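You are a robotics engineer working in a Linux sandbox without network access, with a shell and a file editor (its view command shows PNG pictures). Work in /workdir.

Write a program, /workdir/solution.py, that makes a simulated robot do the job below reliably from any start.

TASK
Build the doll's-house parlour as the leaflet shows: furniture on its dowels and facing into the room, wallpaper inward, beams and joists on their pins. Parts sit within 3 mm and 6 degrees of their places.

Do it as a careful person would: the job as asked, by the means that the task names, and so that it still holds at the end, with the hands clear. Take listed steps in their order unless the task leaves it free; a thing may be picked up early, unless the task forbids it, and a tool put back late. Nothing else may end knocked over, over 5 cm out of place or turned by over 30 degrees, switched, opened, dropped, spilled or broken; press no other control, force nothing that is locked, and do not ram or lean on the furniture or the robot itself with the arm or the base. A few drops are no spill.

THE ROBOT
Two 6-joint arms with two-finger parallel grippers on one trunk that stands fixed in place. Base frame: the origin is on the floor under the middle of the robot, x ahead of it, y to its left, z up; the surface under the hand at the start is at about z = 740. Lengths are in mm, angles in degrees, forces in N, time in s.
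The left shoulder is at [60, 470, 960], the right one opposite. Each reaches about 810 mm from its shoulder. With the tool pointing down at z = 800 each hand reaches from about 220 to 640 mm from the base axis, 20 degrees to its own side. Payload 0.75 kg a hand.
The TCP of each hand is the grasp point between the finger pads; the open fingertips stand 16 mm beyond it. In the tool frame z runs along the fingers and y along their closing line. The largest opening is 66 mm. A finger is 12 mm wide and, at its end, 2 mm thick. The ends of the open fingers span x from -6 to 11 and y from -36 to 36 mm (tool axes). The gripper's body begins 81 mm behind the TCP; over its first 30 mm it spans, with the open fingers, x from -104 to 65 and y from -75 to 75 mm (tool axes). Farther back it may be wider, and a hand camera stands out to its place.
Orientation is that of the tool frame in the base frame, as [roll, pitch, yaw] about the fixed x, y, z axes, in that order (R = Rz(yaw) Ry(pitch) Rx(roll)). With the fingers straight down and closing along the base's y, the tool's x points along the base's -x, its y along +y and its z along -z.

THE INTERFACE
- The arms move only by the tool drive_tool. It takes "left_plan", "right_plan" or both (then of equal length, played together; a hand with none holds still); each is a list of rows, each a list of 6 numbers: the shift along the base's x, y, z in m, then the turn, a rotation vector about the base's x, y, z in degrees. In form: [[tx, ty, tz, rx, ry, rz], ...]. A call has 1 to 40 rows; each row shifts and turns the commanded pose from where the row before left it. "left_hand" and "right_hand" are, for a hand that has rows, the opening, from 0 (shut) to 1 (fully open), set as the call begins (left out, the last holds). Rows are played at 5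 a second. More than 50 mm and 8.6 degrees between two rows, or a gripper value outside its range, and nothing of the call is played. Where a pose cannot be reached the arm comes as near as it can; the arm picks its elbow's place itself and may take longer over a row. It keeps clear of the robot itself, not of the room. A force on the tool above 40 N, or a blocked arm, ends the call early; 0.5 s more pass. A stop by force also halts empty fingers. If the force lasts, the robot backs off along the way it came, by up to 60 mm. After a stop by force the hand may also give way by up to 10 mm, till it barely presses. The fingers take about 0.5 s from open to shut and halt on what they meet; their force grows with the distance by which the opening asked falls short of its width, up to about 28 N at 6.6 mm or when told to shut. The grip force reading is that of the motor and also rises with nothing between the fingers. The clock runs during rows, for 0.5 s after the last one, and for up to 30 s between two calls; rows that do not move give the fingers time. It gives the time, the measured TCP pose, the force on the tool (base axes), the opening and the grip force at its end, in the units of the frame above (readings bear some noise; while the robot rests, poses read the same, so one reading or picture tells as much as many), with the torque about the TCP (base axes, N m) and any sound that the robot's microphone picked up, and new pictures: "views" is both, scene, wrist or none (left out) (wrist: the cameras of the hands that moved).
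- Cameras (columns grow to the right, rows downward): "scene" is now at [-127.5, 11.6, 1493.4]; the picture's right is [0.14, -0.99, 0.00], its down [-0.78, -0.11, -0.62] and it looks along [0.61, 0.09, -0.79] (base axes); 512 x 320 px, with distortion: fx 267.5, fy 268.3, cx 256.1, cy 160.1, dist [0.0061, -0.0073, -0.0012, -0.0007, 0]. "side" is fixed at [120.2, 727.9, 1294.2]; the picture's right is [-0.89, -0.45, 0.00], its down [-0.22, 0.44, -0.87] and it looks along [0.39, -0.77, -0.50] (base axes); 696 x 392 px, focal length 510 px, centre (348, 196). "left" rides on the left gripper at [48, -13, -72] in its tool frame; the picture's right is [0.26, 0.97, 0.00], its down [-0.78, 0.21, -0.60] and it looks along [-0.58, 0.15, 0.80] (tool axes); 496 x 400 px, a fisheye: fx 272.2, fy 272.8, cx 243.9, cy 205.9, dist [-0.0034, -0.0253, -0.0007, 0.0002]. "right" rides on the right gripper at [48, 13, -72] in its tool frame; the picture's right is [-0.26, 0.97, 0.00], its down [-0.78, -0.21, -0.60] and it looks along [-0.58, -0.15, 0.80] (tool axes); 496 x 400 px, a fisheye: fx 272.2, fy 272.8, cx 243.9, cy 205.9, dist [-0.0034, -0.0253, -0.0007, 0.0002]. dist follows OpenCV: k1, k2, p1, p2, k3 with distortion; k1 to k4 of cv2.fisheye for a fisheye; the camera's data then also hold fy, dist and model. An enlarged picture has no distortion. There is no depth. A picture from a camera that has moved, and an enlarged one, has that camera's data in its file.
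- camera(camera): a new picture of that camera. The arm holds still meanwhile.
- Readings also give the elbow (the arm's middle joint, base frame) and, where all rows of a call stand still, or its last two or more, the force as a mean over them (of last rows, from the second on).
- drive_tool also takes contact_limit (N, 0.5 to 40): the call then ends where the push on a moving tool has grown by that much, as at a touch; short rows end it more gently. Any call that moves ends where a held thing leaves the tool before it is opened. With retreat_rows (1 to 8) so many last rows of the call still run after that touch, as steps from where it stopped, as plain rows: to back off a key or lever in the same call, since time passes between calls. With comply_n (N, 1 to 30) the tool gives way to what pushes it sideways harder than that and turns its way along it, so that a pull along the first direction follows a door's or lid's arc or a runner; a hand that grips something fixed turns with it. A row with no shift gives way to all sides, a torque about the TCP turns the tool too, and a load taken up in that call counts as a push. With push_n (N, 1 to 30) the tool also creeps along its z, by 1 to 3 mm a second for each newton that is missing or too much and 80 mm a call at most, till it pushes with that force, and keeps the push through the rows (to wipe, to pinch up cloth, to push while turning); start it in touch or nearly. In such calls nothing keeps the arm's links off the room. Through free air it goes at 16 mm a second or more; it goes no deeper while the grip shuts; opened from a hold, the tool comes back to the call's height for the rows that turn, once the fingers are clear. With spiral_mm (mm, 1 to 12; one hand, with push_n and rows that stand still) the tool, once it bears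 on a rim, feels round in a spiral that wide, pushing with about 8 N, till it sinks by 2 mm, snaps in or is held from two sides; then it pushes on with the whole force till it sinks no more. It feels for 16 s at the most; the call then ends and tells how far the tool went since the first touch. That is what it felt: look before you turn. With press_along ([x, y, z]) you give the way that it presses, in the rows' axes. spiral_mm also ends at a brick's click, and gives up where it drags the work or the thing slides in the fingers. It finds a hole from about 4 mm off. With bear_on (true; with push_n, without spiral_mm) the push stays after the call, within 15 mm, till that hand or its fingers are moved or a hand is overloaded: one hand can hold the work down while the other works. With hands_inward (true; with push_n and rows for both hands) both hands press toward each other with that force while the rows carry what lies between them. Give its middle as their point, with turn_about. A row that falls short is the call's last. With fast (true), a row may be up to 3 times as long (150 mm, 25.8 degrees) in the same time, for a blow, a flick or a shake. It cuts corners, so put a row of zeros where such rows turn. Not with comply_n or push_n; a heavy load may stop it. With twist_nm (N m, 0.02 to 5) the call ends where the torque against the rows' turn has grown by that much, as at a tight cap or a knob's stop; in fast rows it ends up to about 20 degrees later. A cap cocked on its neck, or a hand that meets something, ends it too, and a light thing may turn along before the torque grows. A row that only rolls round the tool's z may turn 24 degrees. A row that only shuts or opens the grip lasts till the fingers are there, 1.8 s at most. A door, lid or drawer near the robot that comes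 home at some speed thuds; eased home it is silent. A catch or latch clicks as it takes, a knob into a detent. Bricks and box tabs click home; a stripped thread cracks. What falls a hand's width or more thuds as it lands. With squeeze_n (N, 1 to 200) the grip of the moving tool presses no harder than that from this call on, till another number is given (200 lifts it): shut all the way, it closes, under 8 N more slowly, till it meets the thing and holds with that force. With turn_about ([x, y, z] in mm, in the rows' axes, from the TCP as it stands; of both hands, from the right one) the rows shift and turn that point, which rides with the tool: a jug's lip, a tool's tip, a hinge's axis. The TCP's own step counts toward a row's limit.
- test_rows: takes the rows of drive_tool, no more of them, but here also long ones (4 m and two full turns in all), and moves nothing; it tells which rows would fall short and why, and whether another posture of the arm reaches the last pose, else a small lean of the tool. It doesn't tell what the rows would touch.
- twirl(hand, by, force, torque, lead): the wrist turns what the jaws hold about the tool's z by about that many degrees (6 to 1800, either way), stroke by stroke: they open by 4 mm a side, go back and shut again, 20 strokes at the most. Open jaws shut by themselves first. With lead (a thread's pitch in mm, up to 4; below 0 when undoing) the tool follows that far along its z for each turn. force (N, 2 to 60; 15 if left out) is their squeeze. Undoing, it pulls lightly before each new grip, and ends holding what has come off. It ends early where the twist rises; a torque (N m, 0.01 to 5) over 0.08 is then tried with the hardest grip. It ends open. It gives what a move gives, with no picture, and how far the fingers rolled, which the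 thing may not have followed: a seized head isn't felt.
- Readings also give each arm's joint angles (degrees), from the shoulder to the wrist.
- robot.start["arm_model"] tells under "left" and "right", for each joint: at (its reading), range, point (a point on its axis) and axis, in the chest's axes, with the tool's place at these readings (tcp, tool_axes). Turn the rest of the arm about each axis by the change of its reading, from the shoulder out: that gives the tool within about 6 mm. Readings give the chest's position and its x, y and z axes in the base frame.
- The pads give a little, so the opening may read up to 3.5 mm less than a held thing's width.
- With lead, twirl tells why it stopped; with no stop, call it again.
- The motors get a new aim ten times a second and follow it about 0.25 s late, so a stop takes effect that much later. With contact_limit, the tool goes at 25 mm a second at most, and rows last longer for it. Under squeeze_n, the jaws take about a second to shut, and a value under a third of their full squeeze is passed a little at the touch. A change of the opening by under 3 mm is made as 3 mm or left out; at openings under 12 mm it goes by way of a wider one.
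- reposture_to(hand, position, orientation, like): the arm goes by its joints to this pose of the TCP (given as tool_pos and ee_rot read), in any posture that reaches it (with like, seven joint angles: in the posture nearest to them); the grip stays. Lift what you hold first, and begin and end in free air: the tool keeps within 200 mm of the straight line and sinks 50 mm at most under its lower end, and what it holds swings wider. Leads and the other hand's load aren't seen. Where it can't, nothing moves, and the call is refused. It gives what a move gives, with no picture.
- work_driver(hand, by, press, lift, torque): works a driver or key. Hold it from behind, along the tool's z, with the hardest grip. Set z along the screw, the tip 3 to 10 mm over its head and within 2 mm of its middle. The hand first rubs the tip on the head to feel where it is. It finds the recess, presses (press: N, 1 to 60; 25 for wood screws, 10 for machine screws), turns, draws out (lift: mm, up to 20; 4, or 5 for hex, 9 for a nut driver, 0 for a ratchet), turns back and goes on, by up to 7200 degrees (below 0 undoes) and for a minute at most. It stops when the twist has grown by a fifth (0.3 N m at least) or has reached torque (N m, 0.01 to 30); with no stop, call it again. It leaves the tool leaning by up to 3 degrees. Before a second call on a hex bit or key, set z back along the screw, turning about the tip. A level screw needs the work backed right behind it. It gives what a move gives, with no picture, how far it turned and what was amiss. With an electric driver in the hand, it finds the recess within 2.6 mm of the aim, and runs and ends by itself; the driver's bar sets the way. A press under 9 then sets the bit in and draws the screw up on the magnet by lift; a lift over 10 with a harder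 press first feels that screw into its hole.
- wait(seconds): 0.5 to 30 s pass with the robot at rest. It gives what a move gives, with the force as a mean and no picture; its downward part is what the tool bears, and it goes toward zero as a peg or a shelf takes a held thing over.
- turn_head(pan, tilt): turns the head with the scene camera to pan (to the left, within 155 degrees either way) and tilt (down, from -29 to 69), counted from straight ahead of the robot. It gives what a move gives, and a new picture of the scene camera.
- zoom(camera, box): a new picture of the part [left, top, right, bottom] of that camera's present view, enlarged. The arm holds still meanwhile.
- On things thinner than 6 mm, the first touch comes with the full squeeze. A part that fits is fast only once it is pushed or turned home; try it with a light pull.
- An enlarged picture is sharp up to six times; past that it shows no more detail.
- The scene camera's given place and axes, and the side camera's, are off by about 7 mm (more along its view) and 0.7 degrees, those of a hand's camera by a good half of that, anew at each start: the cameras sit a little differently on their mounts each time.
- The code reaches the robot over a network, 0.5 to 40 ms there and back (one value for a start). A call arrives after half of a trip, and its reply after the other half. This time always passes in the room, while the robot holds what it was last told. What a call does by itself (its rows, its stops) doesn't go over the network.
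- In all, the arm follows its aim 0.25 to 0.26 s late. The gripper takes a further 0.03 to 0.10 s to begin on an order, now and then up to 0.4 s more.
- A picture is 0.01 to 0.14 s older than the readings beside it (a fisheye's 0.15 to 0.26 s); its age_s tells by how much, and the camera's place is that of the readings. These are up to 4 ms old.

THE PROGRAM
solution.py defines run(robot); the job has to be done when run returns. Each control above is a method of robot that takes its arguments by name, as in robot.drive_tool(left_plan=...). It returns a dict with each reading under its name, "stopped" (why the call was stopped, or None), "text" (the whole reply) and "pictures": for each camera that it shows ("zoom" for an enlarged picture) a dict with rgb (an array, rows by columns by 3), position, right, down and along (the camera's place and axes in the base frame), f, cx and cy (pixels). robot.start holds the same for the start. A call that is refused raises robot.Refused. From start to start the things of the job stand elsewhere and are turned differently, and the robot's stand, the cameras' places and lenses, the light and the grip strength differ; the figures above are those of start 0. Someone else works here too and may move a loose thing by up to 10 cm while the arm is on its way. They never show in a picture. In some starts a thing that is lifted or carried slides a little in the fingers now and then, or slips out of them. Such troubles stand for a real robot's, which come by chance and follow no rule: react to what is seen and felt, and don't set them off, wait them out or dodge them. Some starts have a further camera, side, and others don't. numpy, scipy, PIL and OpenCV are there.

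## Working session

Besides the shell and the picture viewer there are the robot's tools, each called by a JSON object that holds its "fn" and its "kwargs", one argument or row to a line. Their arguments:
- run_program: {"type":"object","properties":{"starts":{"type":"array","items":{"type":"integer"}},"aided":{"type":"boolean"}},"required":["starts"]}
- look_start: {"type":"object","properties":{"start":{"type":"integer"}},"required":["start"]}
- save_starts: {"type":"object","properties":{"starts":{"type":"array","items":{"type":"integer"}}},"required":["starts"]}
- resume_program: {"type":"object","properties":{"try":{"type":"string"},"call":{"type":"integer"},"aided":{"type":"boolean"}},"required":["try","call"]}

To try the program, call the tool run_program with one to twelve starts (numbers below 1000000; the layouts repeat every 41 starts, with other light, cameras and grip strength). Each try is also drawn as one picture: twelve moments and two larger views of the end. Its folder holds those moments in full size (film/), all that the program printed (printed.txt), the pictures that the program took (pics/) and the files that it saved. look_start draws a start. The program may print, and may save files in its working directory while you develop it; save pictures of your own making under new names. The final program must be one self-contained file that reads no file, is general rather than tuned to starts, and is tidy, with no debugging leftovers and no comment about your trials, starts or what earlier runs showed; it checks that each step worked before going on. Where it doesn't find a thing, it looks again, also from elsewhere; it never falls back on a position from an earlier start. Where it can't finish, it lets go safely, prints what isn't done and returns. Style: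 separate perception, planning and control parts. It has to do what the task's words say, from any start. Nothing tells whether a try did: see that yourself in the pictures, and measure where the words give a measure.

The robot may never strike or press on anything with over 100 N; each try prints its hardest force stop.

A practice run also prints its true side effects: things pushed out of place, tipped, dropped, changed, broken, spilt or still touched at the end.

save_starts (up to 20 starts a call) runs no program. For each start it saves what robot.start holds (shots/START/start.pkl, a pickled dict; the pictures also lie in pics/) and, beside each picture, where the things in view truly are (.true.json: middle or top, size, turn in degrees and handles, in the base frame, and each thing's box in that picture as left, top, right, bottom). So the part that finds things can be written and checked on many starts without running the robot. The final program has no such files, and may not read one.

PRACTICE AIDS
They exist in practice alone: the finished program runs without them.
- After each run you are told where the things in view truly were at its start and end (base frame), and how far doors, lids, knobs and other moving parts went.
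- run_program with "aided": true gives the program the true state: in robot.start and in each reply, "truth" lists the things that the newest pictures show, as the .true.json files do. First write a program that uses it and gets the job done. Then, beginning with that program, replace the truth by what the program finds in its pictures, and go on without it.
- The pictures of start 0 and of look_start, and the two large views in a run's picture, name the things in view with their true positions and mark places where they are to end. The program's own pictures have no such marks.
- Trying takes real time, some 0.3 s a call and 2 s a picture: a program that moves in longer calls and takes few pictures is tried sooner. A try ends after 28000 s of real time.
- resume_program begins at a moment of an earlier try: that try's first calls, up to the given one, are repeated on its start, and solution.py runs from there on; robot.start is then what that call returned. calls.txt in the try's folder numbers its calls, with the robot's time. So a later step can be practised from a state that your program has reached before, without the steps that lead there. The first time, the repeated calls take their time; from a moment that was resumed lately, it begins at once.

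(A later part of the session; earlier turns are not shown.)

```bash
cd /workdir; cat src/31_grasps.py; sed -n 1,200p src/33_plans.py
```

```text
# ======================================================================================
# Planning: where the parts go, and how they can be held
# ======================================================================================

class Place:
    """Where a part of some kind belongs.

    Entry is how far above its seat it begins to engage, early how far above the seat it may
    be let go (being guided by then), and aside how it is steered round things on its way down.
    """

    def __init__(self, kind, at, entry, early=0, aside=0 * X):
        self.kind, self.pose, self.entry, self.early, self.aside = kind, at, entry, early, aside
        self.part = None

    def suits(self, at, leniency=1.0):
        """Whether a part at some pose lies closely enough."""
        turns, middle = self.pose @ SYMMETRIES[self.kind], SHAPES[self.kind].middle
        angle = min(np.linalg.norm(gap(turned, at)[3:]) for turned in turns) if self.kind != "table" else lean_of(at)
        off = apply(at, middle) - apply(self.pose, middle)
        return np.linalg.norm([*off[:2], max(off[2], 0)]) < 2.6 * leniency and angle < 4.5 * leniency

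    def takes(self, part):
        """Count a part as set here, if it suits."""
        if self.suits(part.pose):
            self.part, part.place = part, self
        return self.part is part


def leaflet_steps():
    """The places, grouped in the steps of the leaflet."""
    def on_dowels(kind, x, y, yaw):
        return Place(kind, upright(x, y, FLOOR_TOP, yaw), 6.5)

    def in_slots(kind, x, y, yaw, aside=0 * X):
        return Place(kind, upright(x, y, FLOOR_TOP, yaw), POST_HEIGHT, 40, aside)

    eaves = FLOOR_TOP + POST_HEIGHT
    return [[on_dowels("fireplace", 52, 0, -90), on_dowels("dresser", 52, 61, -90), on_dowels("clock", 53, -63, -90)],
            [on_dowels("table", -18, 32, -90), on_dowels("armchair", -14, -42, -125)],
            [Place("post", upright(x, y, FLOOR_TOP, -90), 11) for x, y in SOCKETS],
            [in_slots("long wall", 65, 0, -90, 1.8 * X)],
            [in_slots("window wall", 0, 100, 0), in_slots("door wall", 0, -100, 180)],
            [Place("beam", upright(x, 0, eaves, -90), 11, 5) for x in (65, -65)],
            [Place("joist", upright(0, y, eaves + BEAM_HEIGHT, 0), 9.4, 3) for y in (36, -36)]]


PAD = np.array([3.0, 0, 6.5])
PAD_POINTS = np.array([(x, 0, z) for x in np.linspace(-1, 8, 7) for z in np.linspace(-0.5, 13.5, 10)])


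class Pinch:
    """A block of a part, in some frame, on whose two faces across one axis the pads can bear."""

    def __init__(self, axis, xs, ys, zs, frame=None, cost=0.0):
        self.axis, self.spans, self.cost = axis, np.sort([xs, ys, zs], axis=1), cost
        self.frame = np.eye(4) if frame is None else frame
        self.width, self.tiny = np.ptp(self.spans[axis]), np.ptp(self.spans, axis=1).max() < 10

    def weakness(self, tools):
        """For tool poses in the part's frame: a cost for how little of the pads bears, infinite if it is too little."""
        tools, margin = inverse(self.frame) @ tools, 0.3 + 3 * np.eye(3)[self.axis]
        pads = PAD_POINTS @ tools[:, :3, :3].transpose(0, 2, 1) + tools[:, None, :3, 3]
        bears = ((pads > self.spans[:, 0] - margin) & (pads < self.spans[:, 1] + margin)).all(2)
        count = bears.sum(1) + 1e-9
        spread = np.linalg.norm(PAD_POINTS - (bears @ PAD_POINTS / count[:, None])[:, None], axis=2)
        strength = (spread * bears).sum(1) / count
        good = (count > 7.5) & (strength > 1.5) if self.tiny else (count > 13) & (strength > 2.3)
        return np.where(good & (np.abs(tools[:, self.axis, 1]) > 0.97),
                        self.cost + 0.8 * (5 - strength) + 1.5 * (1 - count / len(PAD_POINTS)), np.inf)


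def by_faces(xs, ys, zs, axes=(0, 1)):
    return [Pinch(axis, xs, ys, zs) for axis in axes]


def by_corners(xs, ys, zs):
    """Pinches on two opposite upright edges of a block."""
    angle, half = np.degrees(np.arctan2(np.ptp(ys), np.ptp(xs))), np.hypot(np.ptp(xs), np.ptp(ys)) / 2
    return [Pinch(0, both(half), both(2.5), zs, upright(np.mean(xs), np.mean(ys), 0, yaw), 2.5) for yaw in both(angle)]


def by_pin(x, radius, zs):
    return [Pinch(0, both(radius), both(radius), zs, upright(x, 0, 0, yaw), 3.0) for yaw in range(-45, 46, 15)]


def wall_pinches(half, clear):
    return [Pinch(1, both(half), both(2), (90, 107.6))] + [Pinch(1, (clear * s, half * s), both(2), (0, 107.6)) for s in (-1, 1)]


PINCHES = {
    "clock": [p for block in ((both(9.9), both(6.8), (64.4, 84.9)), (both(7.4), (-5.2, 6.2), (22, 64.4)))
              for p in by_faces(*block) + by_corners(*block)],
    "fireplace": by_faces(both(26), (-4.9, 8.9), (8.2, 48.2), [0]) + by_corners(both(26), (-4.9, 8.9), (8.2, 48.2))
                 + by_faces(both(28), both(8.95), (48.2, 51.8))
                 + [Pinch(1, (16 * s, 26 * s), (-4.9, 8.9), (8.2, 48.2)) for s in (-1, 1)]
                 + [p for xs in ((-26, -16), (16, 26)) for p in by_corners(xs, (-4.9, 8.9), (8.2, 38.2))],
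    "dresser": [Pinch(0, both(23), (-1.8, 8.9), (36, 79)), Pinch(1, both(23), (-1.8, 8.9), (36, 76)),
                Pinch(1, both(23), (-4.85, 8.9), (76.2, 78.9))] + by_faces(both(23), both(8.9), (0, 36))
               + by_corners(both(23), (-1.8, 8.9), (36, 76)) + by_corners(both(23), both(8.9), (0, 36)),
    "armchair": [Pinch(0, both(16.8), both(15), (0, 27)), Pinch(0, both(16.8), (9.7, 15.3), (20, 43)),
                 Pinch(1, both(16), (9.2, 15.8), (28, 43))],
    "table": [Pinch(0, both(21), both(3), (26, 33)), Pinch(0, both(13.65), both(3), (0, 7.9)),
              Pinch(2, (8, 20), both(8), (26, 33))],
    "post": [Pinch(0, both(8.75), both(8.75), (0, POST_HEIGHT))],
    "long wall": wall_pinches(94.3, 64), "door wall": wall_pinches(59.2, 29), "window wall": wall_pinches(59.2, 29),
    "beam": by_faces((0, 108.8), both(9), (0, BEAM_HEIGHT), (1, 2)) + by_pin(36, 2.35, (BEAM_HEIGHT, BEAM_HEIGHT + 8.8)),
    "joist": by_faces((0, 74), both(6.5), (0, 8.7), (1, 2))}


def weakness_of(kind, tools, width):
    """A cost for each of some grasps of one width, which allows for the part sliding down a little."""
    def least(poses):
        return np.min([pinch.weakness(turned @ poses) for pinch in PINCHES[kind] if abs(pinch.width - width) < 4.5
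                       for turned in (SYMMETRIES[kind] if len(tools) == 1 else [np.eye(4)])], 0).clip(max=9)

    return 0.7 * least(tools) + 0.2 * least(pose(5 * Z) @ tools) + 0.1 * least(pose(10 * Z) @ tools)


class Grasps:
    """The ways to hold a kind of part: tool poses in its frame, their widths and a cost for weakness.

    Grasps of one family differ only by a symmetry of the part.
    """

    def __init__(self, kind):
        self.kind, self.own = kind, Obstacles([(SHAPES[kind].blocks, np.eye(4))])
        poses, width, cost = (np.concatenate(c) for c in zip(*map(self._on_block, PINCHES[kind])))
        copies = len(SYMMETRIES[kind])
        self.poses = (SYMMETRIES[kind][:, None] @ poses).reshape(-1, 4, 4)
        self.width, self.cost, self.families = np.tile(width, copies), np.tile(cost, copies), len(poses)

    def _on_block(self, pinch):
        axis, width, tiny = pinch.axis, pinch.width, pinch.tiny
        closing, across = np.eye(3)[axis], np.eye(3)[axis - 1]
        offsets = np.arange(-7.5, 8, 1.25) if tiny else np.array([-7.5, -3.5, 0, 3.5, 7.5])
        steps = [[span.mean()] if k == axis else span.mean() + offsets if np.ptp(span) <= 13 else
                 np.linspace(*span + (3, -3), int(np.clip(np.ptp(span) / 7, 1, 8)) * 2 - 1) for k, span in enumerate(pinch.spans)]
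        turns = [np.c_[np.cross(y, z), y, z] for y in (closing, -closing)
                 for z in [turn(angle * closing) @ across for angle in range(0, 360, 10)]]
        poses = pinch.frame @ np.array([pose(spot - R @ PAD, R) for spot in itertools.product(*steps) for R in turns])
        poses = poses[np.isfinite(pinch.weakness(poses))]
        fingers = hand_pieces(1, width + (3.5 if tiny else 1))[:4]
        palm = np.vstack([hand_pieces(side, 0)[4:] for side in (-1, 1)])
        free = self.own.clearance(palm, poses, 10) > 8
        for nudge in ((1.5, 0, 1.5), (-1.5, 0, 0), (0, 0, -12)):
            free[free] = self.own.clearance(fingers, poses[free] @ pose(np.array(nudge) * (0.6 if tiny else 1)), 1) > 0.2
        return poses[free], np.full(free.sum(), width), weakness_of(self.kind, poses[free], width)


GRASPS = Book(Grasps)


# ======================================================================================
# Planning: which hand holds a part how, and where the hands meet and look from
# ======================================================================================

PLAY, STAND_OFF, LIFT, HOVER = 14.0, 34.0, 28.0, 5.0
SKEWS = [angle * way for angle in (6, 11, 15, 19, 23) for way in (1, -1)]


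def strain(side, q, bend, leeway=0.0):
    """A cost for postures near the arm's limits, infinite beyond them."""
    room = np.minimum(q - bend - JOINT_LOW, JOINT_HIGH - q + bend)
    room[..., 2] = np.minimum(q[..., 2] - JOINT_LOW[2], room[..., 2] - 8)
    cost = (np.maximum(1 - room / (10, 9, 26, 20, 18, 20), 0) ** 2 * (4, 4, 5, 4, 4, 4)).sum(-1)
    return np.where((room + leeway > (2, 0.8, 1.5, 4, 3, 4)).all(-1), cost, np.inf)


def crowding(clearance, least=2.2, leeway=0.0):
    return np.where(clearance + leeway > least, 5 * np.maximum(1 - (clearance - least) / 8, 0) ** 2, np.inf)


def varied(poses, cost, count, apart=9.0):
    """Indices of cheap poses that differ from each other."""
    marks = np.c_[poses[:, :3, 3], 28 * poses[:, :3, 2], 10 * poses[:, :3, 0]]
    cost, chosen = cost.copy(), []
    while len(chosen) < count and np.isfinite(cost.min()):
        chosen.append(cost.argmin())
        distance = np.linalg.norm(marks - marks[chosen[-1]], axis=1)
        cost += np.where(distance < apart, np.inf, 0.5 * np.exp(-distance / 18))
    return np.array(chosen, int)


def skewing(angle):
    """The turn of the tool by which the pads meet a thin part askew."""
    return motion(np.r_[0, 0, 0, angle * X], PAD)


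def leaning(angle):
    """The turn of a wall about its foot."""
    return pose(rotation=turn(angle * X))


def taking(tools):
    """The stations, as (tool poses, play of the fingers), of picking a part up."""
    return ([(tools @ pose(-back * Z), PLAY) for back in (0, 14, STAND_OFF)]
            + [(pose(14 * Z) @ tools, 0), (pose(LIFT * Z) @ tools @ pose(-4 * Z), 0)])


def leaving(tools, early, top):
    """The stations of lowering a part from top to early above its seat, and letting it go."""
    return ([(pose((early + up) * Z) @ tools @ pose(-back * Z), 7) for up, back in ((0, 0), (1, 14), (3, 28))]
            + [(pose(rise * Z) @ tools, 0) for rise in ((early + top) / 2, top)])


class Hold:
    """One hand's grasp on a part: the tool's pose in the part's frame, and its skew as the fingers shut."""

    def __init__(self, hand, grasp, width, weakness, skew=0.0):
        self.hand, self.grasp, self.width, self.weakness, self.skew = hand, grasp, width, weakness, skew

    @property
    def opening(self):
        return min(self.width + PLAY, FULL_OPENING)


class Landing:
    """How a held part is set in a place: its final pose and how early it is let go."""

    def __init__(self, cost, place, seat, early, skew, lean):
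        self.cost, self.seat, self.early, self.skew, self.lean = cost, seat, early, skew, lean
        self.entry, self.aside = place.entry, place.aside

    def height_of(self, part):
        return part.pose[2, 3] - self.seat[2, 3]

    def at(self, height):
        """The part's pose on its way in, some way short of its seat."""
        return shifted(self.seat, height * Z + self.aside * np.interp(height / self.entry, (0.2, 0.4, 0.85, 0.95), (0, 1, 1, 0)))


class Plan:
    """The holds that take a part to a place, and its poses where they change."""

    def __init__(self, cost, place, holds, meetings=()):
        self.cost, self.place, self.holds, self.meetings = cost, place, holds, meetings


class Planner:
    def __init__(self, world):
        self.world, self.failures = world, {hand: [] for hand in world.hands}

    def _wariness(self, hand, tools):
        """A cost for tool poses like those at which a hand has failed before."""
        return sum(5 * np.exp(-np.linalg.norm((tools - failed)[:, :3] * (0, 40, 60, 1), axis=(1, 2)) / 25)
                   for failed in self.failures[hand])

    def obstacles(self, ignore=(), arm=None):
        """The fixtures, the parts but for some, and maybe an arm."""
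        things = FIXTURES + [p for p in self.world.parts if p not in ignore]
        groups = [(thing.shape.blocks, thing.pose) for thing in things] + SURROUNDINGS
        groups.append((TRUNK, inverse(self.world.reckoning.kit)))
        if arm:
            links = self.world.links(arm)
            groups += [(hand_blocks(arm.side, arm.opening), links[5]), (FOREARM, links[2]), (UPPER_LINK, links[1])]
        return Obstacles(groups)

    def space(self, hand, obstacles=None, opening=None):
        """The room for a hand, by default as things stand now."""
        world, load = self.world, self.world.load(hand)
        bend, shift = world.reckoning.errors(hand.side, hand.q)
        carried = apply(load.grip, load.shape.blocks) if load and obstacles is None else None
        return Space(hand.side, shifted(world.reckoning.kit, -shift), bend,
                     obstacles or self.obstacles([load], world.other(hand)),
                     hand.opening if opening is None else opening, carried)

    def comfortable(self, hand, tool):
        space = self.space(hand)
        return strain(hand.side, space.joints(tool), space.bend) < 3

    def _rate(self, hand, obstacles, widths, stations):
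        """The cost of each of some ways for a hand, given their stations."""
        space, cost, postures = self.space(hand, obstacles), np.zeros(len(widths)), []
        leeway = 1.3 if self.world.load(hand) and len(widths) < 25 else 0.0
        for tools, _ in stations:
            alive, q = np.isfinite(cost), np.zeros((len(widths), 6))
            q[alive] = space.joints(tools[alive])
            postures.append(q)
            cost[alive] = np.maximum(cost[alive], strain(hand.side, q[alive], space.bend, leeway))
            cost[np.abs(q - postures[0]).max(1) > 70] = np.inf
        clear = np.full(len(widths), 10.0)
        for width, (q, (_, play)) in itertools.product(np.unique(widths), zip(postures, stations)):
            chosen = np.flatnonzero((widths == width) & np.isfinite(cost) & (clear > 2 - leeway))
            if len(chosen):
                space.pieces = hand_pieces(hand.side, min(width + play, FULL_OPENING))
                clear[chosen] = np.minimum(clear[chosen], space.clearance(q[chosen], 10))
        return cost + crowding(clear, leeway=leeway)

    @staticmethod
    def _cheapest(count, variants, rate):
        """For each of some grasps, the least cost among some (extra cost, variant), and that variant."""
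        cost, best = np.full(count, np.inf), np.zeros((count,) + np.shape(variants[0][1]))
        for extra, variant in variants:
            chosen = np.flatnonzero(cost > extra + 1)
            rated = rate(chosen, variant) + extra
            better = chosen[rated < cost[chosen]]
            cost[chosen], best[better] = np.minimum(cost[chosen], rated), variant
        return cost, best

    def _askew(self, hand, obstacles, part, at, grasps, widths, skew, stations):
        cost = self._rate(hand, obstacles, widths, stations(at @ grasps @ skewing(skew)))
        alive = np.flatnonzero(np.isfinite(cost) & (skew != 0))
        if len(alive):
            pieces = hand_pieces(hand.side, widths[0] + PLAY)
            cost[alive[GRASPS[part.name].own.clearance(pieces, grasps[alive] @ skewing(skew), 4) < 3]] = np.inf
        return cost

    def picking(self, hand, part, awkward):
        """The cost of each grasp for picking a part up where it is, and its skew."""
        grasps, obstacles = GRASPS[part.name], self.obstacles([part])
        variants = [(0, 0)] + [(2 + abs(skew) / 5, skew) for skew in SKEWS if awkward and part.name in WALLS]
        cost, skews = self._cheapest(len(grasps.poses), variants, lambda k, skew: self._askew(
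            hand, obstacles, part, part.pose, grasps.poses[k], grasps.width[k], skew, taking))
        cost += self._wariness(hand, part.pose @ grasps.poses)
        return cost + 0.6 * grasps.cost + 0.012 * np.linalg.norm(grasps.poses[:, :3, 3] - part.shape.middle, axis=1), skews

    def setting(self, hand, part, place, grasps, widths, awkward):
        """For grasps on a part: the cost of setting it in its place, and its (early, skew, lean)."""
        obstacles, top = self.obstacles([part]), place.entry + HOVER + 3
        earlies = [((early > 0) * (2 + 2 * early / max(place.early, 1)), early)
                   for early in np.unique(place.early * np.array([0, 0.35, 0.65, 1]))]
        cost, how = self._cheapest(len(grasps), [(extra, (early, 0, 0)) for extra, early in earlies], lambda k, way: self._rate(
            hand, obstacles, widths[k], leaving(place.pose @ grasps[k], way[0], top)))
        if awkward and part.name in WALLS and not np.isfinite(cost).any():
            cost, how = self._cheapest(
                len(grasps), [(extra + abs(skew) / 5, (early, skew, 0)) for extra, early in earlies for skew in SKEWS],
                lambda k, way: self._askew(hand, obstacles, part, place.pose, grasps[k], widths[k], way[1],
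                                           lambda tools: leaving(tools, way[0], place.entry - 8)))
            entering, how[:, 2] = self._cheapest(len(grasps), [(abs(lean) / 4, lean) for lean in SKEWS], lambda k, lean: self._rate(
                hand, obstacles, widths[k], [(pose(rise * Z) @ place.pose @ leaning(lean) @ grasps[k], 0) for rise in (top + 5, place.entry - 4)]))
            cost += 3 + entering / 2
        pads = (grasps @ np.r_[PAD, 1])[:, :3]
        lever = np.linalg.norm(np.cross(pads * (1, 1, 0), Z) * grasps[:, :3, 1], axis=1)
        return cost + 0.035 * lever + 0.008 * np.linalg.norm(pads - part.shape.middle, axis=1), how

    def _finishing(self, hand, part, place, awkward):
        """The cost of each listed grasp for the last stage, with the part turned whichever way suits."""
        grasps = GRASPS[part.name]
        cost = self.setting(hand, part, place, grasps.poses, grasps.width, awkward)[0].reshape(-1, grasps.families)
        return np.tile(cost.min(0), len(cost)) + grasps.cost

    def landing(self, part, place):
        """How the hand that holds a part can set it in a place; or None."""
        turns = SYMMETRIES[part.name]
        cost, how = self.setting(part.holder, part, place, turns @ inverse(part.grip), np.full(len(turns), part.hold.width), True)
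        best = cost.argmin()
        return Landing(cost[best], place, place.pose @ turns[best], *how[best]) if np.isfinite(cost[best]) else None

    def way_out(self, part):
        """How far a part has to be lifted to come clear of what it stands in."""
```

```bash
cd /workdir; sed -n 200,400p src/33_plans.py; cat src/40_hand.py src/42_moves.py
```

```text
        """How far a part has to be lifted to come clear of what it stands in."""
        rises = np.arange(LIFT, 135, 5)
        clear = self.obstacles([part]).clearance(part.shape.blocks, np.array([shifted(part.pose, (r - 8) * Z) for r in rises]), 3)
        return rises[np.argmax(clear > 1.5)]

    def _fitting(self, giver, taker, grasps, widths):
        """The cost, for lack of room between the hands, of each grasp by which the taker may take over."""
        blocks = hand_blocks(giver.hand.side, giver.opening - 4)
        obstacles = Obstacles([(blocks, giver.grasp), (blocks, giver.grasp @ pose(-25 * Z))])
        clear = np.full(len(grasps), 14.0)
        for width, back in itertools.product(np.unique(widths), (0, 20)):
            chosen = np.flatnonzero((widths == width) & (clear > 4))
            if len(chosen):
                pieces = hand_pieces(taker.side, min(width + PLAY, FULL_OPENING))
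                clear[chosen] = np.minimum(clear[chosen], obstacles.clearance(pieces, grasps[chosen] @ pose(-back * Z), 14))
        return crowding(clear, 5) + 1.5 * np.maximum(grasps[:, :3, 2] @ giver.grasp[:3, 2] - 0.1, 0)

    def _chains(self, part, place, picks, ends):
        """Sequences of holds that take a part to its place, cheapest first, as (cost, holds)."""
        grasps, hands = GRASPS[part.name], self.world.hands

        def holds(hand, cost, count, skews=np.zeros(len(grasps.poses))):
            return [(cost[k], Hold(hand, grasps.poses[k], grasps.width[k], grasps.cost[k], skews[k]))
                    for k in varied(grasps.poses, cost, count)]

        if part.holder:
            firsts, landing = [(part.hold.weakness / 2, part.hold)], self.landing(part, place)
            found = [(landing.cost + part.hold.weakness - 1.5, [part.hold])] if landing else []
        else:
            found = [(cost, [hold]) for hand in hands for cost, hold in holds(hand, picks[hand][0] + ends[hand], 3, picks[hand][1])]
            firsts = [entry for hand in hands for entry in holds(hand, picks[hand][0] + 0.4 * grasps.cost, 14, picks[hand][1])]
        lasts = {hand: varied(grasps.poses, ends[hand], 400 if part.holder else 90, 4 if part.holder else 7) for hand in hands}

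        def extend(cost, chain, chosen, rest, count):
            taker = self.world.other(chain[-1].hand)
            total = np.full(len(grasps.poses), np.inf)
            total[chosen] = cost + 3.5 + rest[chosen] + self._fitting(chain[-1], taker, grasps.poses[chosen], grasps.width[chosen])
            return [(c, chain + [hold]) for c, hold in holds(taker, total, count)]

        def close(cost, chain):
            taker = self.world.other(chain[-1].hand)
            return extend(cost, chain, lasts[taker], ends[taker], 3)

        found += [entry for cost, hold in firsts for entry in close(cost, [hold])]
        if min([cost for cost, _ in found], default=np.inf) > 11:
            between = varied(grasps.poses, grasps.cost, 250)
            for cost, hold in sorted(firsts, key=lambda entry: entry[0])[:8]:
                if len(lasts[hold.hand]):
                    found += [entry for link in extend(cost, [hold], between, grasps.cost, 30 if part.holder else 8)
                              for entry in close(*link)]
        return sorted(found, key=lambda entry: entry[0])

    def meeting(self, part, giver, taker):
        """A pose of the part, low over the mat, at which one hold can pass to the other; or None."""
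        turns = Rotation.random(1500, random_state=0).as_matrix()
        spots = np.array(list(itertools.product((-150, -90), (-90, 0, 90), (110, 170, 240))))
        poses = np.tile(np.eye(4), (len(turns) * len(spots), 1, 1))
        poses[:, :3, :3] = np.repeat(turns, len(spots), 0)
        middle = (giver.grasp[:3, 3] + taker.grasp[:3, 3]) / 2
        poses[:, :3, 3] = np.tile(spots, (len(turns), 1)) - poses[:, :3, :3] @ middle
        obstacles = self.obstacles([part])
        cost, postures = np.tile(spots[:, 2] / 70, len(turns)) + 0.7 * (1 - poses[:, 2, 2]), []
        for hold, back in itertools.product((giver, taker), (0, STAND_OFF + 15)):
            space = self.space(hold.hand, obstacles, hold.opening)
            q = space.joints(poses @ hold.grasp @ pose(-back * Z))
            cost += strain(hold.hand.side, q, space.bend) + ((q[:, 3] / 150) ** 2 + (q[:, 5] / 190) ** 2 + ((q[:, 4] - 60) / 70) ** 2) / 2
            cost += self._wariness(hold.hand, poses @ hold.grasp)
            postures.append((space, q))
        best = np.argsort(cost)[:400]
        best = best[np.isfinite(cost[best])]
        if not len(best):
            return None
        clear = obstacles.clearance(part.shape.blocks, poses[best], 30)
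        for space, q in postures:
            clear = np.minimum(clear, space.clearance(q[best], 30))
        cost = cost[best] + crowding(clear / 3, 6)
        return poses[best[cost.argmin()]] if np.isfinite(cost.min()) else None

    def _parkings(self, part):
        """Free poses on the mat, within reach of both hands, in which a part can rest."""
        shape, turns = part.shape, RESTING_TURNS[part.name]
        turns = turns[(turns[:, 2, 2] > 0.9) | (np.arange(len(turns)) % 3 == 0)]
        obstacles = Obstacles([(thing.shape.blocks, thing.pose) for thing in FIXTURES[1:] + self.world.parts if thing is not part])
        poses = []
        for R, side in itertools.product(turns, (-1, 1)):
            spots = np.array([(x, side * y, 0) for y in range(0, 330, 40) for x in (-140, -160, -120)])
            at = np.array([pose(spot - (R @ shape.middle) * (1, 1, 0) - (shape.points @ R[2]).min() * Z, R) for spot in spots])
            free = (obstacles.clearance(shape.blocks, at, 20) > 18) & ((at[:, 0, :3] @ shape.points.T).min(1) + at[:, 0, 3] > MAT_X[0] + 6)
            poses += list(at[free][[0, 3, 6][:(free.sum() + 2) // 3]][1 if side > 0 else 0:][:2])
        return np.array(poses).reshape(-1, 4, 4)

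    def free_spot(self, part):
        """The nearest clear pose on the mat for a held part, turned only about the upright; or None."""
        space, turns = self.space(part.holder), [turn(yaw * Z) @ part.pose[:3, :3] for yaw in range(0, 360, 30)]
        poses = np.array([pose((x, y, 0) - (R @ part.shape.middle) * (1, 1, 0) - (part.shape.points @ R[2]).min() * Z, R)
                          for R in turns for x in (-135, -100, -40, 20) for y in range(-360, 361, 40)])
        q = space.joints(pose(15 * Z) @ poses @ inverse(part.grip))
        cost = strain(space.side, q, space.bend) + np.linalg.norm(q - part.holder.q, axis=1) / 50 + crowding(space.clearance(q), 10)
        return poses[cost.argmin()] if np.isfinite(cost.min()) else None

    def _by_parking(self, part, picks, ends):
        """A plan that sets a part down where it can be taken again by a better grasp; or None."""
        grasps, obstacles, poses = GRASPS[part.name], self.obstacles([part]), self._parkings(part)

        def legs(hand, tools, widths, cost, stations):
            rated = self._rate(hand, obstacles, np.tile(widths, len(poses)), stations((poses[:, None] @ tools).reshape(-1, 4, 4)))
            return rated.reshape(len(poses), -1) + cost

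        onward, options = 30 + 6.0 * (poses[:, 2, 2] < 0.9) + np.abs(poses[:, 1, 3]) / 30, []
        for hand in self.world.hands:
            k = varied(grasps.poses, ends[hand], 50, 7)
            if len(k) and len(poses):
                onward = np.minimum(onward, legs(hand, grasps.poses[k], grasps.width[k], ends[hand][k] + 0.6 * grasps.cost[k], taking).min(1))
        for hand in [part.holder] if part.holder else self.world.hands:
            if part.holder:
                k, tools, widths, cost = [0], part.hold.grasp[None], np.array([part.hold.width]), 0
            else:
                k = varied(grasps.poses, picks[hand][0] + 0.6 * grasps.cost, 40, 7)
                tools, widths, cost = grasps.poses[k], grasps.width[k], (picks[hand][0] + 0.6 * grasps.cost)[k]
            if len(tools) and len(poses):
                total = legs(hand, tools, widths, cost, lambda at: leaving(at, 0, HOVER + 3)) + onward[:, None] + 5 + 4 * (poses[:, 2, 2, None] < 0.9)
                spot, best = np.unravel_index(total.argmin(), total.shape)
                options.append(Plan(total.min(), Place(part.name, poses[spot], 0), [Hold(hand, tools[best], widths[best], grasps.cost[k[best]])]))
        return min((plan for plan in options if np.isfinite(plan.cost)), key=lambda plan: plan.cost, default=None)

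    def plan(self, part, place):
        """The cheapest workable plan that brings a part to its place, or nearer to that; or None."""
        best, any_end = None, False
        if part.holder:
            part.hold.grasp = inverse(part.grip)
            part.hold.weakness = weakness_of(part.name, part.hold.grasp[None], part.hold.width)[0]
        for awkward in (False, True) if part.name in WALLS else (False,):
            picks = {hand: self.picking(hand, part, awkward) for hand in self.world.hands if not part.holder}
            ends = {hand: self._finishing(hand, part, place, awkward and not any_end) for hand in self.world.hands}
            any_end = any(np.isfinite(cost).any() for cost in ends.values())
            for cost, holds in self._chains(part, place, picks, ends)[:12]:
                meetings = [self.meeting(part, a, b) for a, b in zip(holds, holds[1:])]
                if all(at is not None for at in meetings):
                    best = Plan(cost, place, holds, meetings)
                    break
            if best and best.cost < 14:
                return best
        parked = None if part.name in WALLS or not any_end else self._by_parking(part, picks, ends)
        return min(filter(None, (best, parked)), key=lambda plan: plan.cost, default=None)

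    def vantages(self, hand, focus, keep_clear):
        """Some (cost, tool pose) from which a hand's camera looks at a point, clear of the other hand's poses."""
        camera, gaze = np.array([48, -13 * hand.side, -72]), turn((-7 * hand.side, -15, 0))
        poses = []
        for heading, dip, roll in itertools.product(range(0, 360, 20), (18, 32, 46, 62), (0, -50, 50, -100, 100)):
            R = turn(heading * Z) @ turn((dip - 90) * Y) @ np.diag([-1.0, 1, -1]) @ turn(roll * Z)
            poses += [pose(focus - distance * R[:, 2] - R @ gaze.T @ camera, R @ gaze.T) for distance in (155, 200, 260)]
        poses, other = np.array(poses), self.world.other(hand)
        space = self.space(hand)
        q = space.joints(poses)
        cost = strain(hand.side, q, space.bend) + np.linalg.norm(q - hand.q, axis=1) / 150
        cost[q[:, 2] < 25] = np.inf
        chosen = np.flatnonzero(np.isfinite(cost))
        if len(chosen):
            blocks = hand_blocks(other.side, other.opening + PLAY)
            ahead = Obstacles([(blocks, tool) for tool in keep_clear]).clearance(space.pieces, poses[chosen], 40)
            cost[chosen] += crowding(np.minimum(space.clearance(q[chosen]), ahead - 8) / 3, 6)
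        return [(cost[k], poses[k]) for k in varied(poses, cost, 22, 40)]


# ======================================================================================
# Control: one arm
# ======================================================================================

class Trouble(Exception):
    """A step did not go as planned."""


# Besides troubles, a fit or a hull may fail on a picture or a pose that makes no sense.
MISHAPS = (Trouble, ValueError, IndexError, RuntimeError, cv2.error)


class Hand:
    """Drives one arm, making up for its joints' sag and friction."""

    SOFTNESS = np.array([1, 1, 1, 2.5, 1.5, 1.5])

    def __init__(self, link, name):
        self.link, self.name, self.side = link, name, SIDES[name]
        self.command = None
        self.slack = np.zeros((6, 2))
        self.slack_doubt = np.tile(np.diag([0.15, 0.07]) ** 2, (6, 1, 1))
        self.read(link.robot.start)

    def read(self, reply):
        """Take the joint angles, refined by the finer reading of the tool's pose."""
        q = np.delete(np.array(reply[self.name + "_joint angles"], float), 2)
        self.read_tool = pose(reply[self.name + "_tool_pos"], Rotation.from_euler(
            "xyz", reply[self.name + "_ee_rot"], degrees=True).as_matrix())
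        weight = np.array([12, 12, 12, 20, 20, 20])
        J = joint_motions(self.side, q, self.read_tool[:3, 3]) * weight[:, None]
        miss = gap(forward(self.side, q), self.read_tool) * weight
        self.q = q + np.linalg.solve(J.T @ J + 20 ** 2 * np.eye(6), J.T @ miss)
        self.opening = float(reply[self.name + "_opening"])
        self.force = np.array(reply[self.name + "_contact_force"], float)

    def _lead(self, q, heading):
        """How far the command has to lie beyond each joint to keep it moving that way (0: to rest)."""
        levers = gravity_levers(self.side, q)
        sag = levers @ (1.0, 0.55, 0.2) + levers[:, 2] * (0, 0, 0, 0.3, 0.1, 0)
        friction = np.array([0.34, 0.05 + 0.57 * abs(sag[1]), 0.33, 0.13, 0.13, 0.28])
        return -sag + heading * (friction + self.slack[:, 1])

    def _pressing(self, q):
        """The change of the command, for each mm of depth, by which a blocked tool presses straight down."""
        levers = joint_motions(self.side, q, forward(self.side, q)[:3, 3])[2]
        return -self.SOFTNESS * levers / (self.SOFTNESS @ levers ** 2)

    def _learn(self, miss, heading, travel):
        """Update the estimates of the command and of the friction by how far a move fell short."""
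        self.slack_doubt[:, 0, 0] += (0.002 * min(travel, 60)) ** 2 + 0.02 ** 2
        self.slack_doubt[:, 1, 1] += (0.0006 * min(travel, 60)) ** 2
        h = np.c_[np.ones(6), heading] * np.abs(heading)[:, None]
        ph = np.einsum("jab,jb->ja", self.slack_doubt, h)
        gain = ph / ((ph * h).sum(1) + 0.08 ** 2)[:, None]
        self.slack_doubt -= gain[:, :, None] * ph[:, None]
        self.slack[:, 1] = np.clip(self.slack[:, 1] + gain[:, 1] * miss, -0.12, 0.3)
        self.command = forward(self.side, backward(self.side, self.command) - gain[:, 0] * miss)

    def _lose_track(self):
        self.command = forward(self.side, self.q + self._lead(self.q, 0))
        self.slack_doubt[:, 0, 0] += 0.5 ** 2

    def _rows_to(self, goal):
        """Rows that take the command to a pose, in the steps of 0.1 mm and 0.01 degrees that the robot takes."""
        step, rows = gap(self.command, goal), []
        for left in range(int(max(np.linalg.norm(step[:3]) / 49, np.linalg.norm(step[3:]) / 8.5)) + 1, 0, -1):
            step = gap(self.command, goal) / left
            shift, angle = step[:3].round(1), step[3:].round(2)
            self.command = pose(self.command[:3, 3] + shift, turn(angle) @ self.command[:3, :3])
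            rows.append([*(shift / 1000).round(4).tolist(), *angle.tolist()])
        return rows

    def swing_to(self, q):
        """Go by the joints, through free air, to a known command."""
        goal = forward(self.side, q + self._lead(q, 0))
        self.link.call("reposture_to", hand=self.name, position=goal[:3, 3].tolist(), like=np.insert(q, 2, 0).tolist(),
                       orientation=Rotation.from_matrix(goal[:3, :3]).as_euler("xyz", degrees=True).tolist())
        self.command = goal

    def follow(self, postures, free=True, press=0.0, settle=2, opening=None, look=False, **options):
        """Play postures (as readings), one a row, bearing down by the depths in press.

        Free says that nothing is expected to touch.
        """
        if self.command is None:
            self._lose_track()
        postures = np.reshape(postures, (-1, 6))
        commands, heading, anchor, start = [], np.zeros(6), self.q.copy(), self.q.copy()
        for index, q in enumerate(postures):
            ahead = postures[min(index + 2, len(postures) - 1)] - anchor
            heading = np.where(np.abs(ahead) > (0.02, 0.04, 0.04, 0.05, 0.05, 0.1), np.sign(ahead), heading)
            heading = np.where(np.abs(q - anchor) > 0.1, np.sign(q - anchor), heading)
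            anchor = np.where(heading * (q - anchor) > 0, q, anchor)
            commands.append(q + self._lead(q, heading))
        if commands:
            commands += [commands[-1]] * settle + [postures[-1] + self._lead(postures[-1], 0)]
        if np.any(press):
            free, depths = False, np.pad(press + np.zeros(len(postures)), (0, settle + 1), "edge")
            commands = commands + np.outer(depths, self._pressing(postures[-1]))
        rows = [row for c in commands for row in self._rows_to(forward(self.side, c))] or [[0.0] * 6] * settle
        if opening is not None:
            options[self.name + "_hand"] = float(np.clip(opening / FULL_OPENING, 0, 1))
        for chunk in np.array_split(np.arange(len(rows)), (len(rows) + 39) // 40):
            views = "wrist" if look and chunk[-1] == len(rows) - 1 else "none"
            reply = self.link.call("drive_tool", views=views, **{self.name + "_plan": [rows[k] for k in chunk]}, **options)
            if reply["stopped"]:
                self._lose_track()
                raise Trouble(f"the {self.name} arm stopped: {reply['stopped']}")
            if "out of reach" in reply["text"]:
                free, miss = False, gap(self.read_tool, forward(self.side, postures[-1] if len(postures) else self.q))
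                self._lose_track()
                if np.linalg.norm(miss) > 8:
                    raise Trouble(f"the {self.name} arm fell short")
        if free and len(postures):
            self._learn((postures[-1] - self.q) * (np.abs(self.q - start) > 0.04), heading, np.linalg.norm(self.q - start))
        return reply


class Link:
    """The robot, and the latest of its readings."""

    def __init__(self, robot):
        self.robot, self.listeners = robot, []

    def call(self, control, **arguments):
        try:
            reply = getattr(self.robot, control)(**arguments)
        except self.robot.Refused as refusal:
            raise Trouble(f"{control} was refused: {refusal}") from None
        if "left_tool_pos" in reply:
            for listener in self.listeners:
                listener(reply)
        return reply


# ======================================================================================
# Control: moves in the kit frame
# ======================================================================================

def rest_pose(side):
    """Where a hand waits, in the base frame: out to its side, pointing down."""
    return pose((330, 480 * side, 1040), np.diag([-1.0, 1, -1]))


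class Mover:
    def __init__(self, world, planner, eyes):
        self.world, self.planner, self.eyes = world, planner, eyes

    def _readings(self, hand, tools):
        return [self.world.reckoning.readings(hand.side, tool) for tool in tools]

    def _route(self, hand, tool, opening=None):
        """Tool poses, one a row, that lead round all obstacles, and their clearances; or None."""
        space = self.planner.space(hand, opening=max(hand.opening, opening or 0))
        goal = space.joints(tool)
        if not space.reaches(goal, -1) or space.clearance(goal)[0] < 0.5:
            return None
        found = space.route(space.joints(self.world.tool(hand)), goal)
        if found is None:
            return None
        way, clear = found
        rows = np.r_[0, np.cumsum(np.maximum(space.strides(way) / pace_for(clear[1:]), np.abs(np.diff(way, axis=0)).max(1) / 9))]
        marks = np.linspace(0, rows[-1], int(rows[-1]) + 2)[1:]
        return space.tools(np.array([np.interp(marks, rows, joint) for joint in way.T]).T), np.interp(marks, rows, clear)

    def travel(self, hand, tool, opening=None, look=False, check=None):
        """Take a hand to a pose. The other hand makes way if it has to.

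        Before narrows, and before the end if there is a check to make of the view, it stops to look.
        """
        route, other = self._route(hand, tool, opening), self.world.other(hand)
        if route is None and not self.world.load(other) and not self.resting(other):
            self.rest(other)
            route = self._route(hand, tool, opening)
        if route is None:
            raise Trouble(f"no clear way for the {hand.name} hand")
        way, clear = route
        roomy = np.flatnonzero((clear > 17) & (np.linalg.norm(way[:, :3, 3] - tool[:3, 3], axis=1) > (45 if check else 0)))
        if len(roomy) > 3 and (check or clear[roomy[-1]:].min() < 12) and hand in self.eyes.mounts:
            view = self.eyes.from_hand(hand, hand.follow(self._readings(hand, way[:roomy[-1] + 1]), opening=opening, look=True))
            way = way[roomy[-1] + 1:]
            if check:
                check(view)
        return hand.follow(self._readings(hand, way), opening=opening, look=look)

    def resting(self, hand):
        return np.linalg.norm(gap(hand.read_tool, rest_pose(hand.side))) < 30

    def rest(self, hand):
        if not self.resting(hand):
            route = self._route(hand, inverse(self.world.reckoning.kit) @ rest_pose(hand.side))
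            if route is None:
                raise Trouble(f"no clear way back for the {hand.name} hand")
            hand.follow(self._readings(hand, route[0]))

    def glide(self, hand, *tools, step=5, press=0.0, **options):
        """Go straight from pose to pose, by step mm a row, and then bear down by press mm."""
        way = [self.world.tool(hand)]
        for tool in tools:
            start, count = way[-1], int(np.linalg.norm(gap(way[-1], tool) * (1, 1, 1, 2, 2, 2)) / step) + 1
            way += [blend(start, tool, (k + 1) / count) for k in range(count)]
        depths = np.arange(press, 0, -2.5)[::-1]
        return hand.follow(self._readings(hand, way[1:] + way[-1:] * len(depths)),
                           press=np.pad(depths, (len(way) - 1, 0)), **options)

    def carry(self, part, *poses, **options):
        """Glide so that a held part goes through some poses."""
        return self.glide(part.holder, *[at @ inverse(part.grip) for at in poses], **options)

    def circle(self, part, at, radii):
        """Lead a held part twice round a pose, in a level spiral between two radii, and bear down meanwhile."""
        offsets = [radius * turn(45 * k * Z)[0] for k, radius in enumerate(np.linspace(*radii, 16))] + [0 * Z]
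        tool = at @ inverse(part.grip)
        part.holder.follow(self._readings(part.holder, [shifted(tool, offset) for offset in offsets]), press=5)

    @staticmethod
    def open_to(hand, opening, look=False, **options):
        return hand.follow([], opening=opening, settle=4, look=look, **options)

    @staticmethod
    def relax(hand):
        """Take the spring out of an arm that bears on something."""
        hand.follow([hand.q], free=False, settle=0)
```

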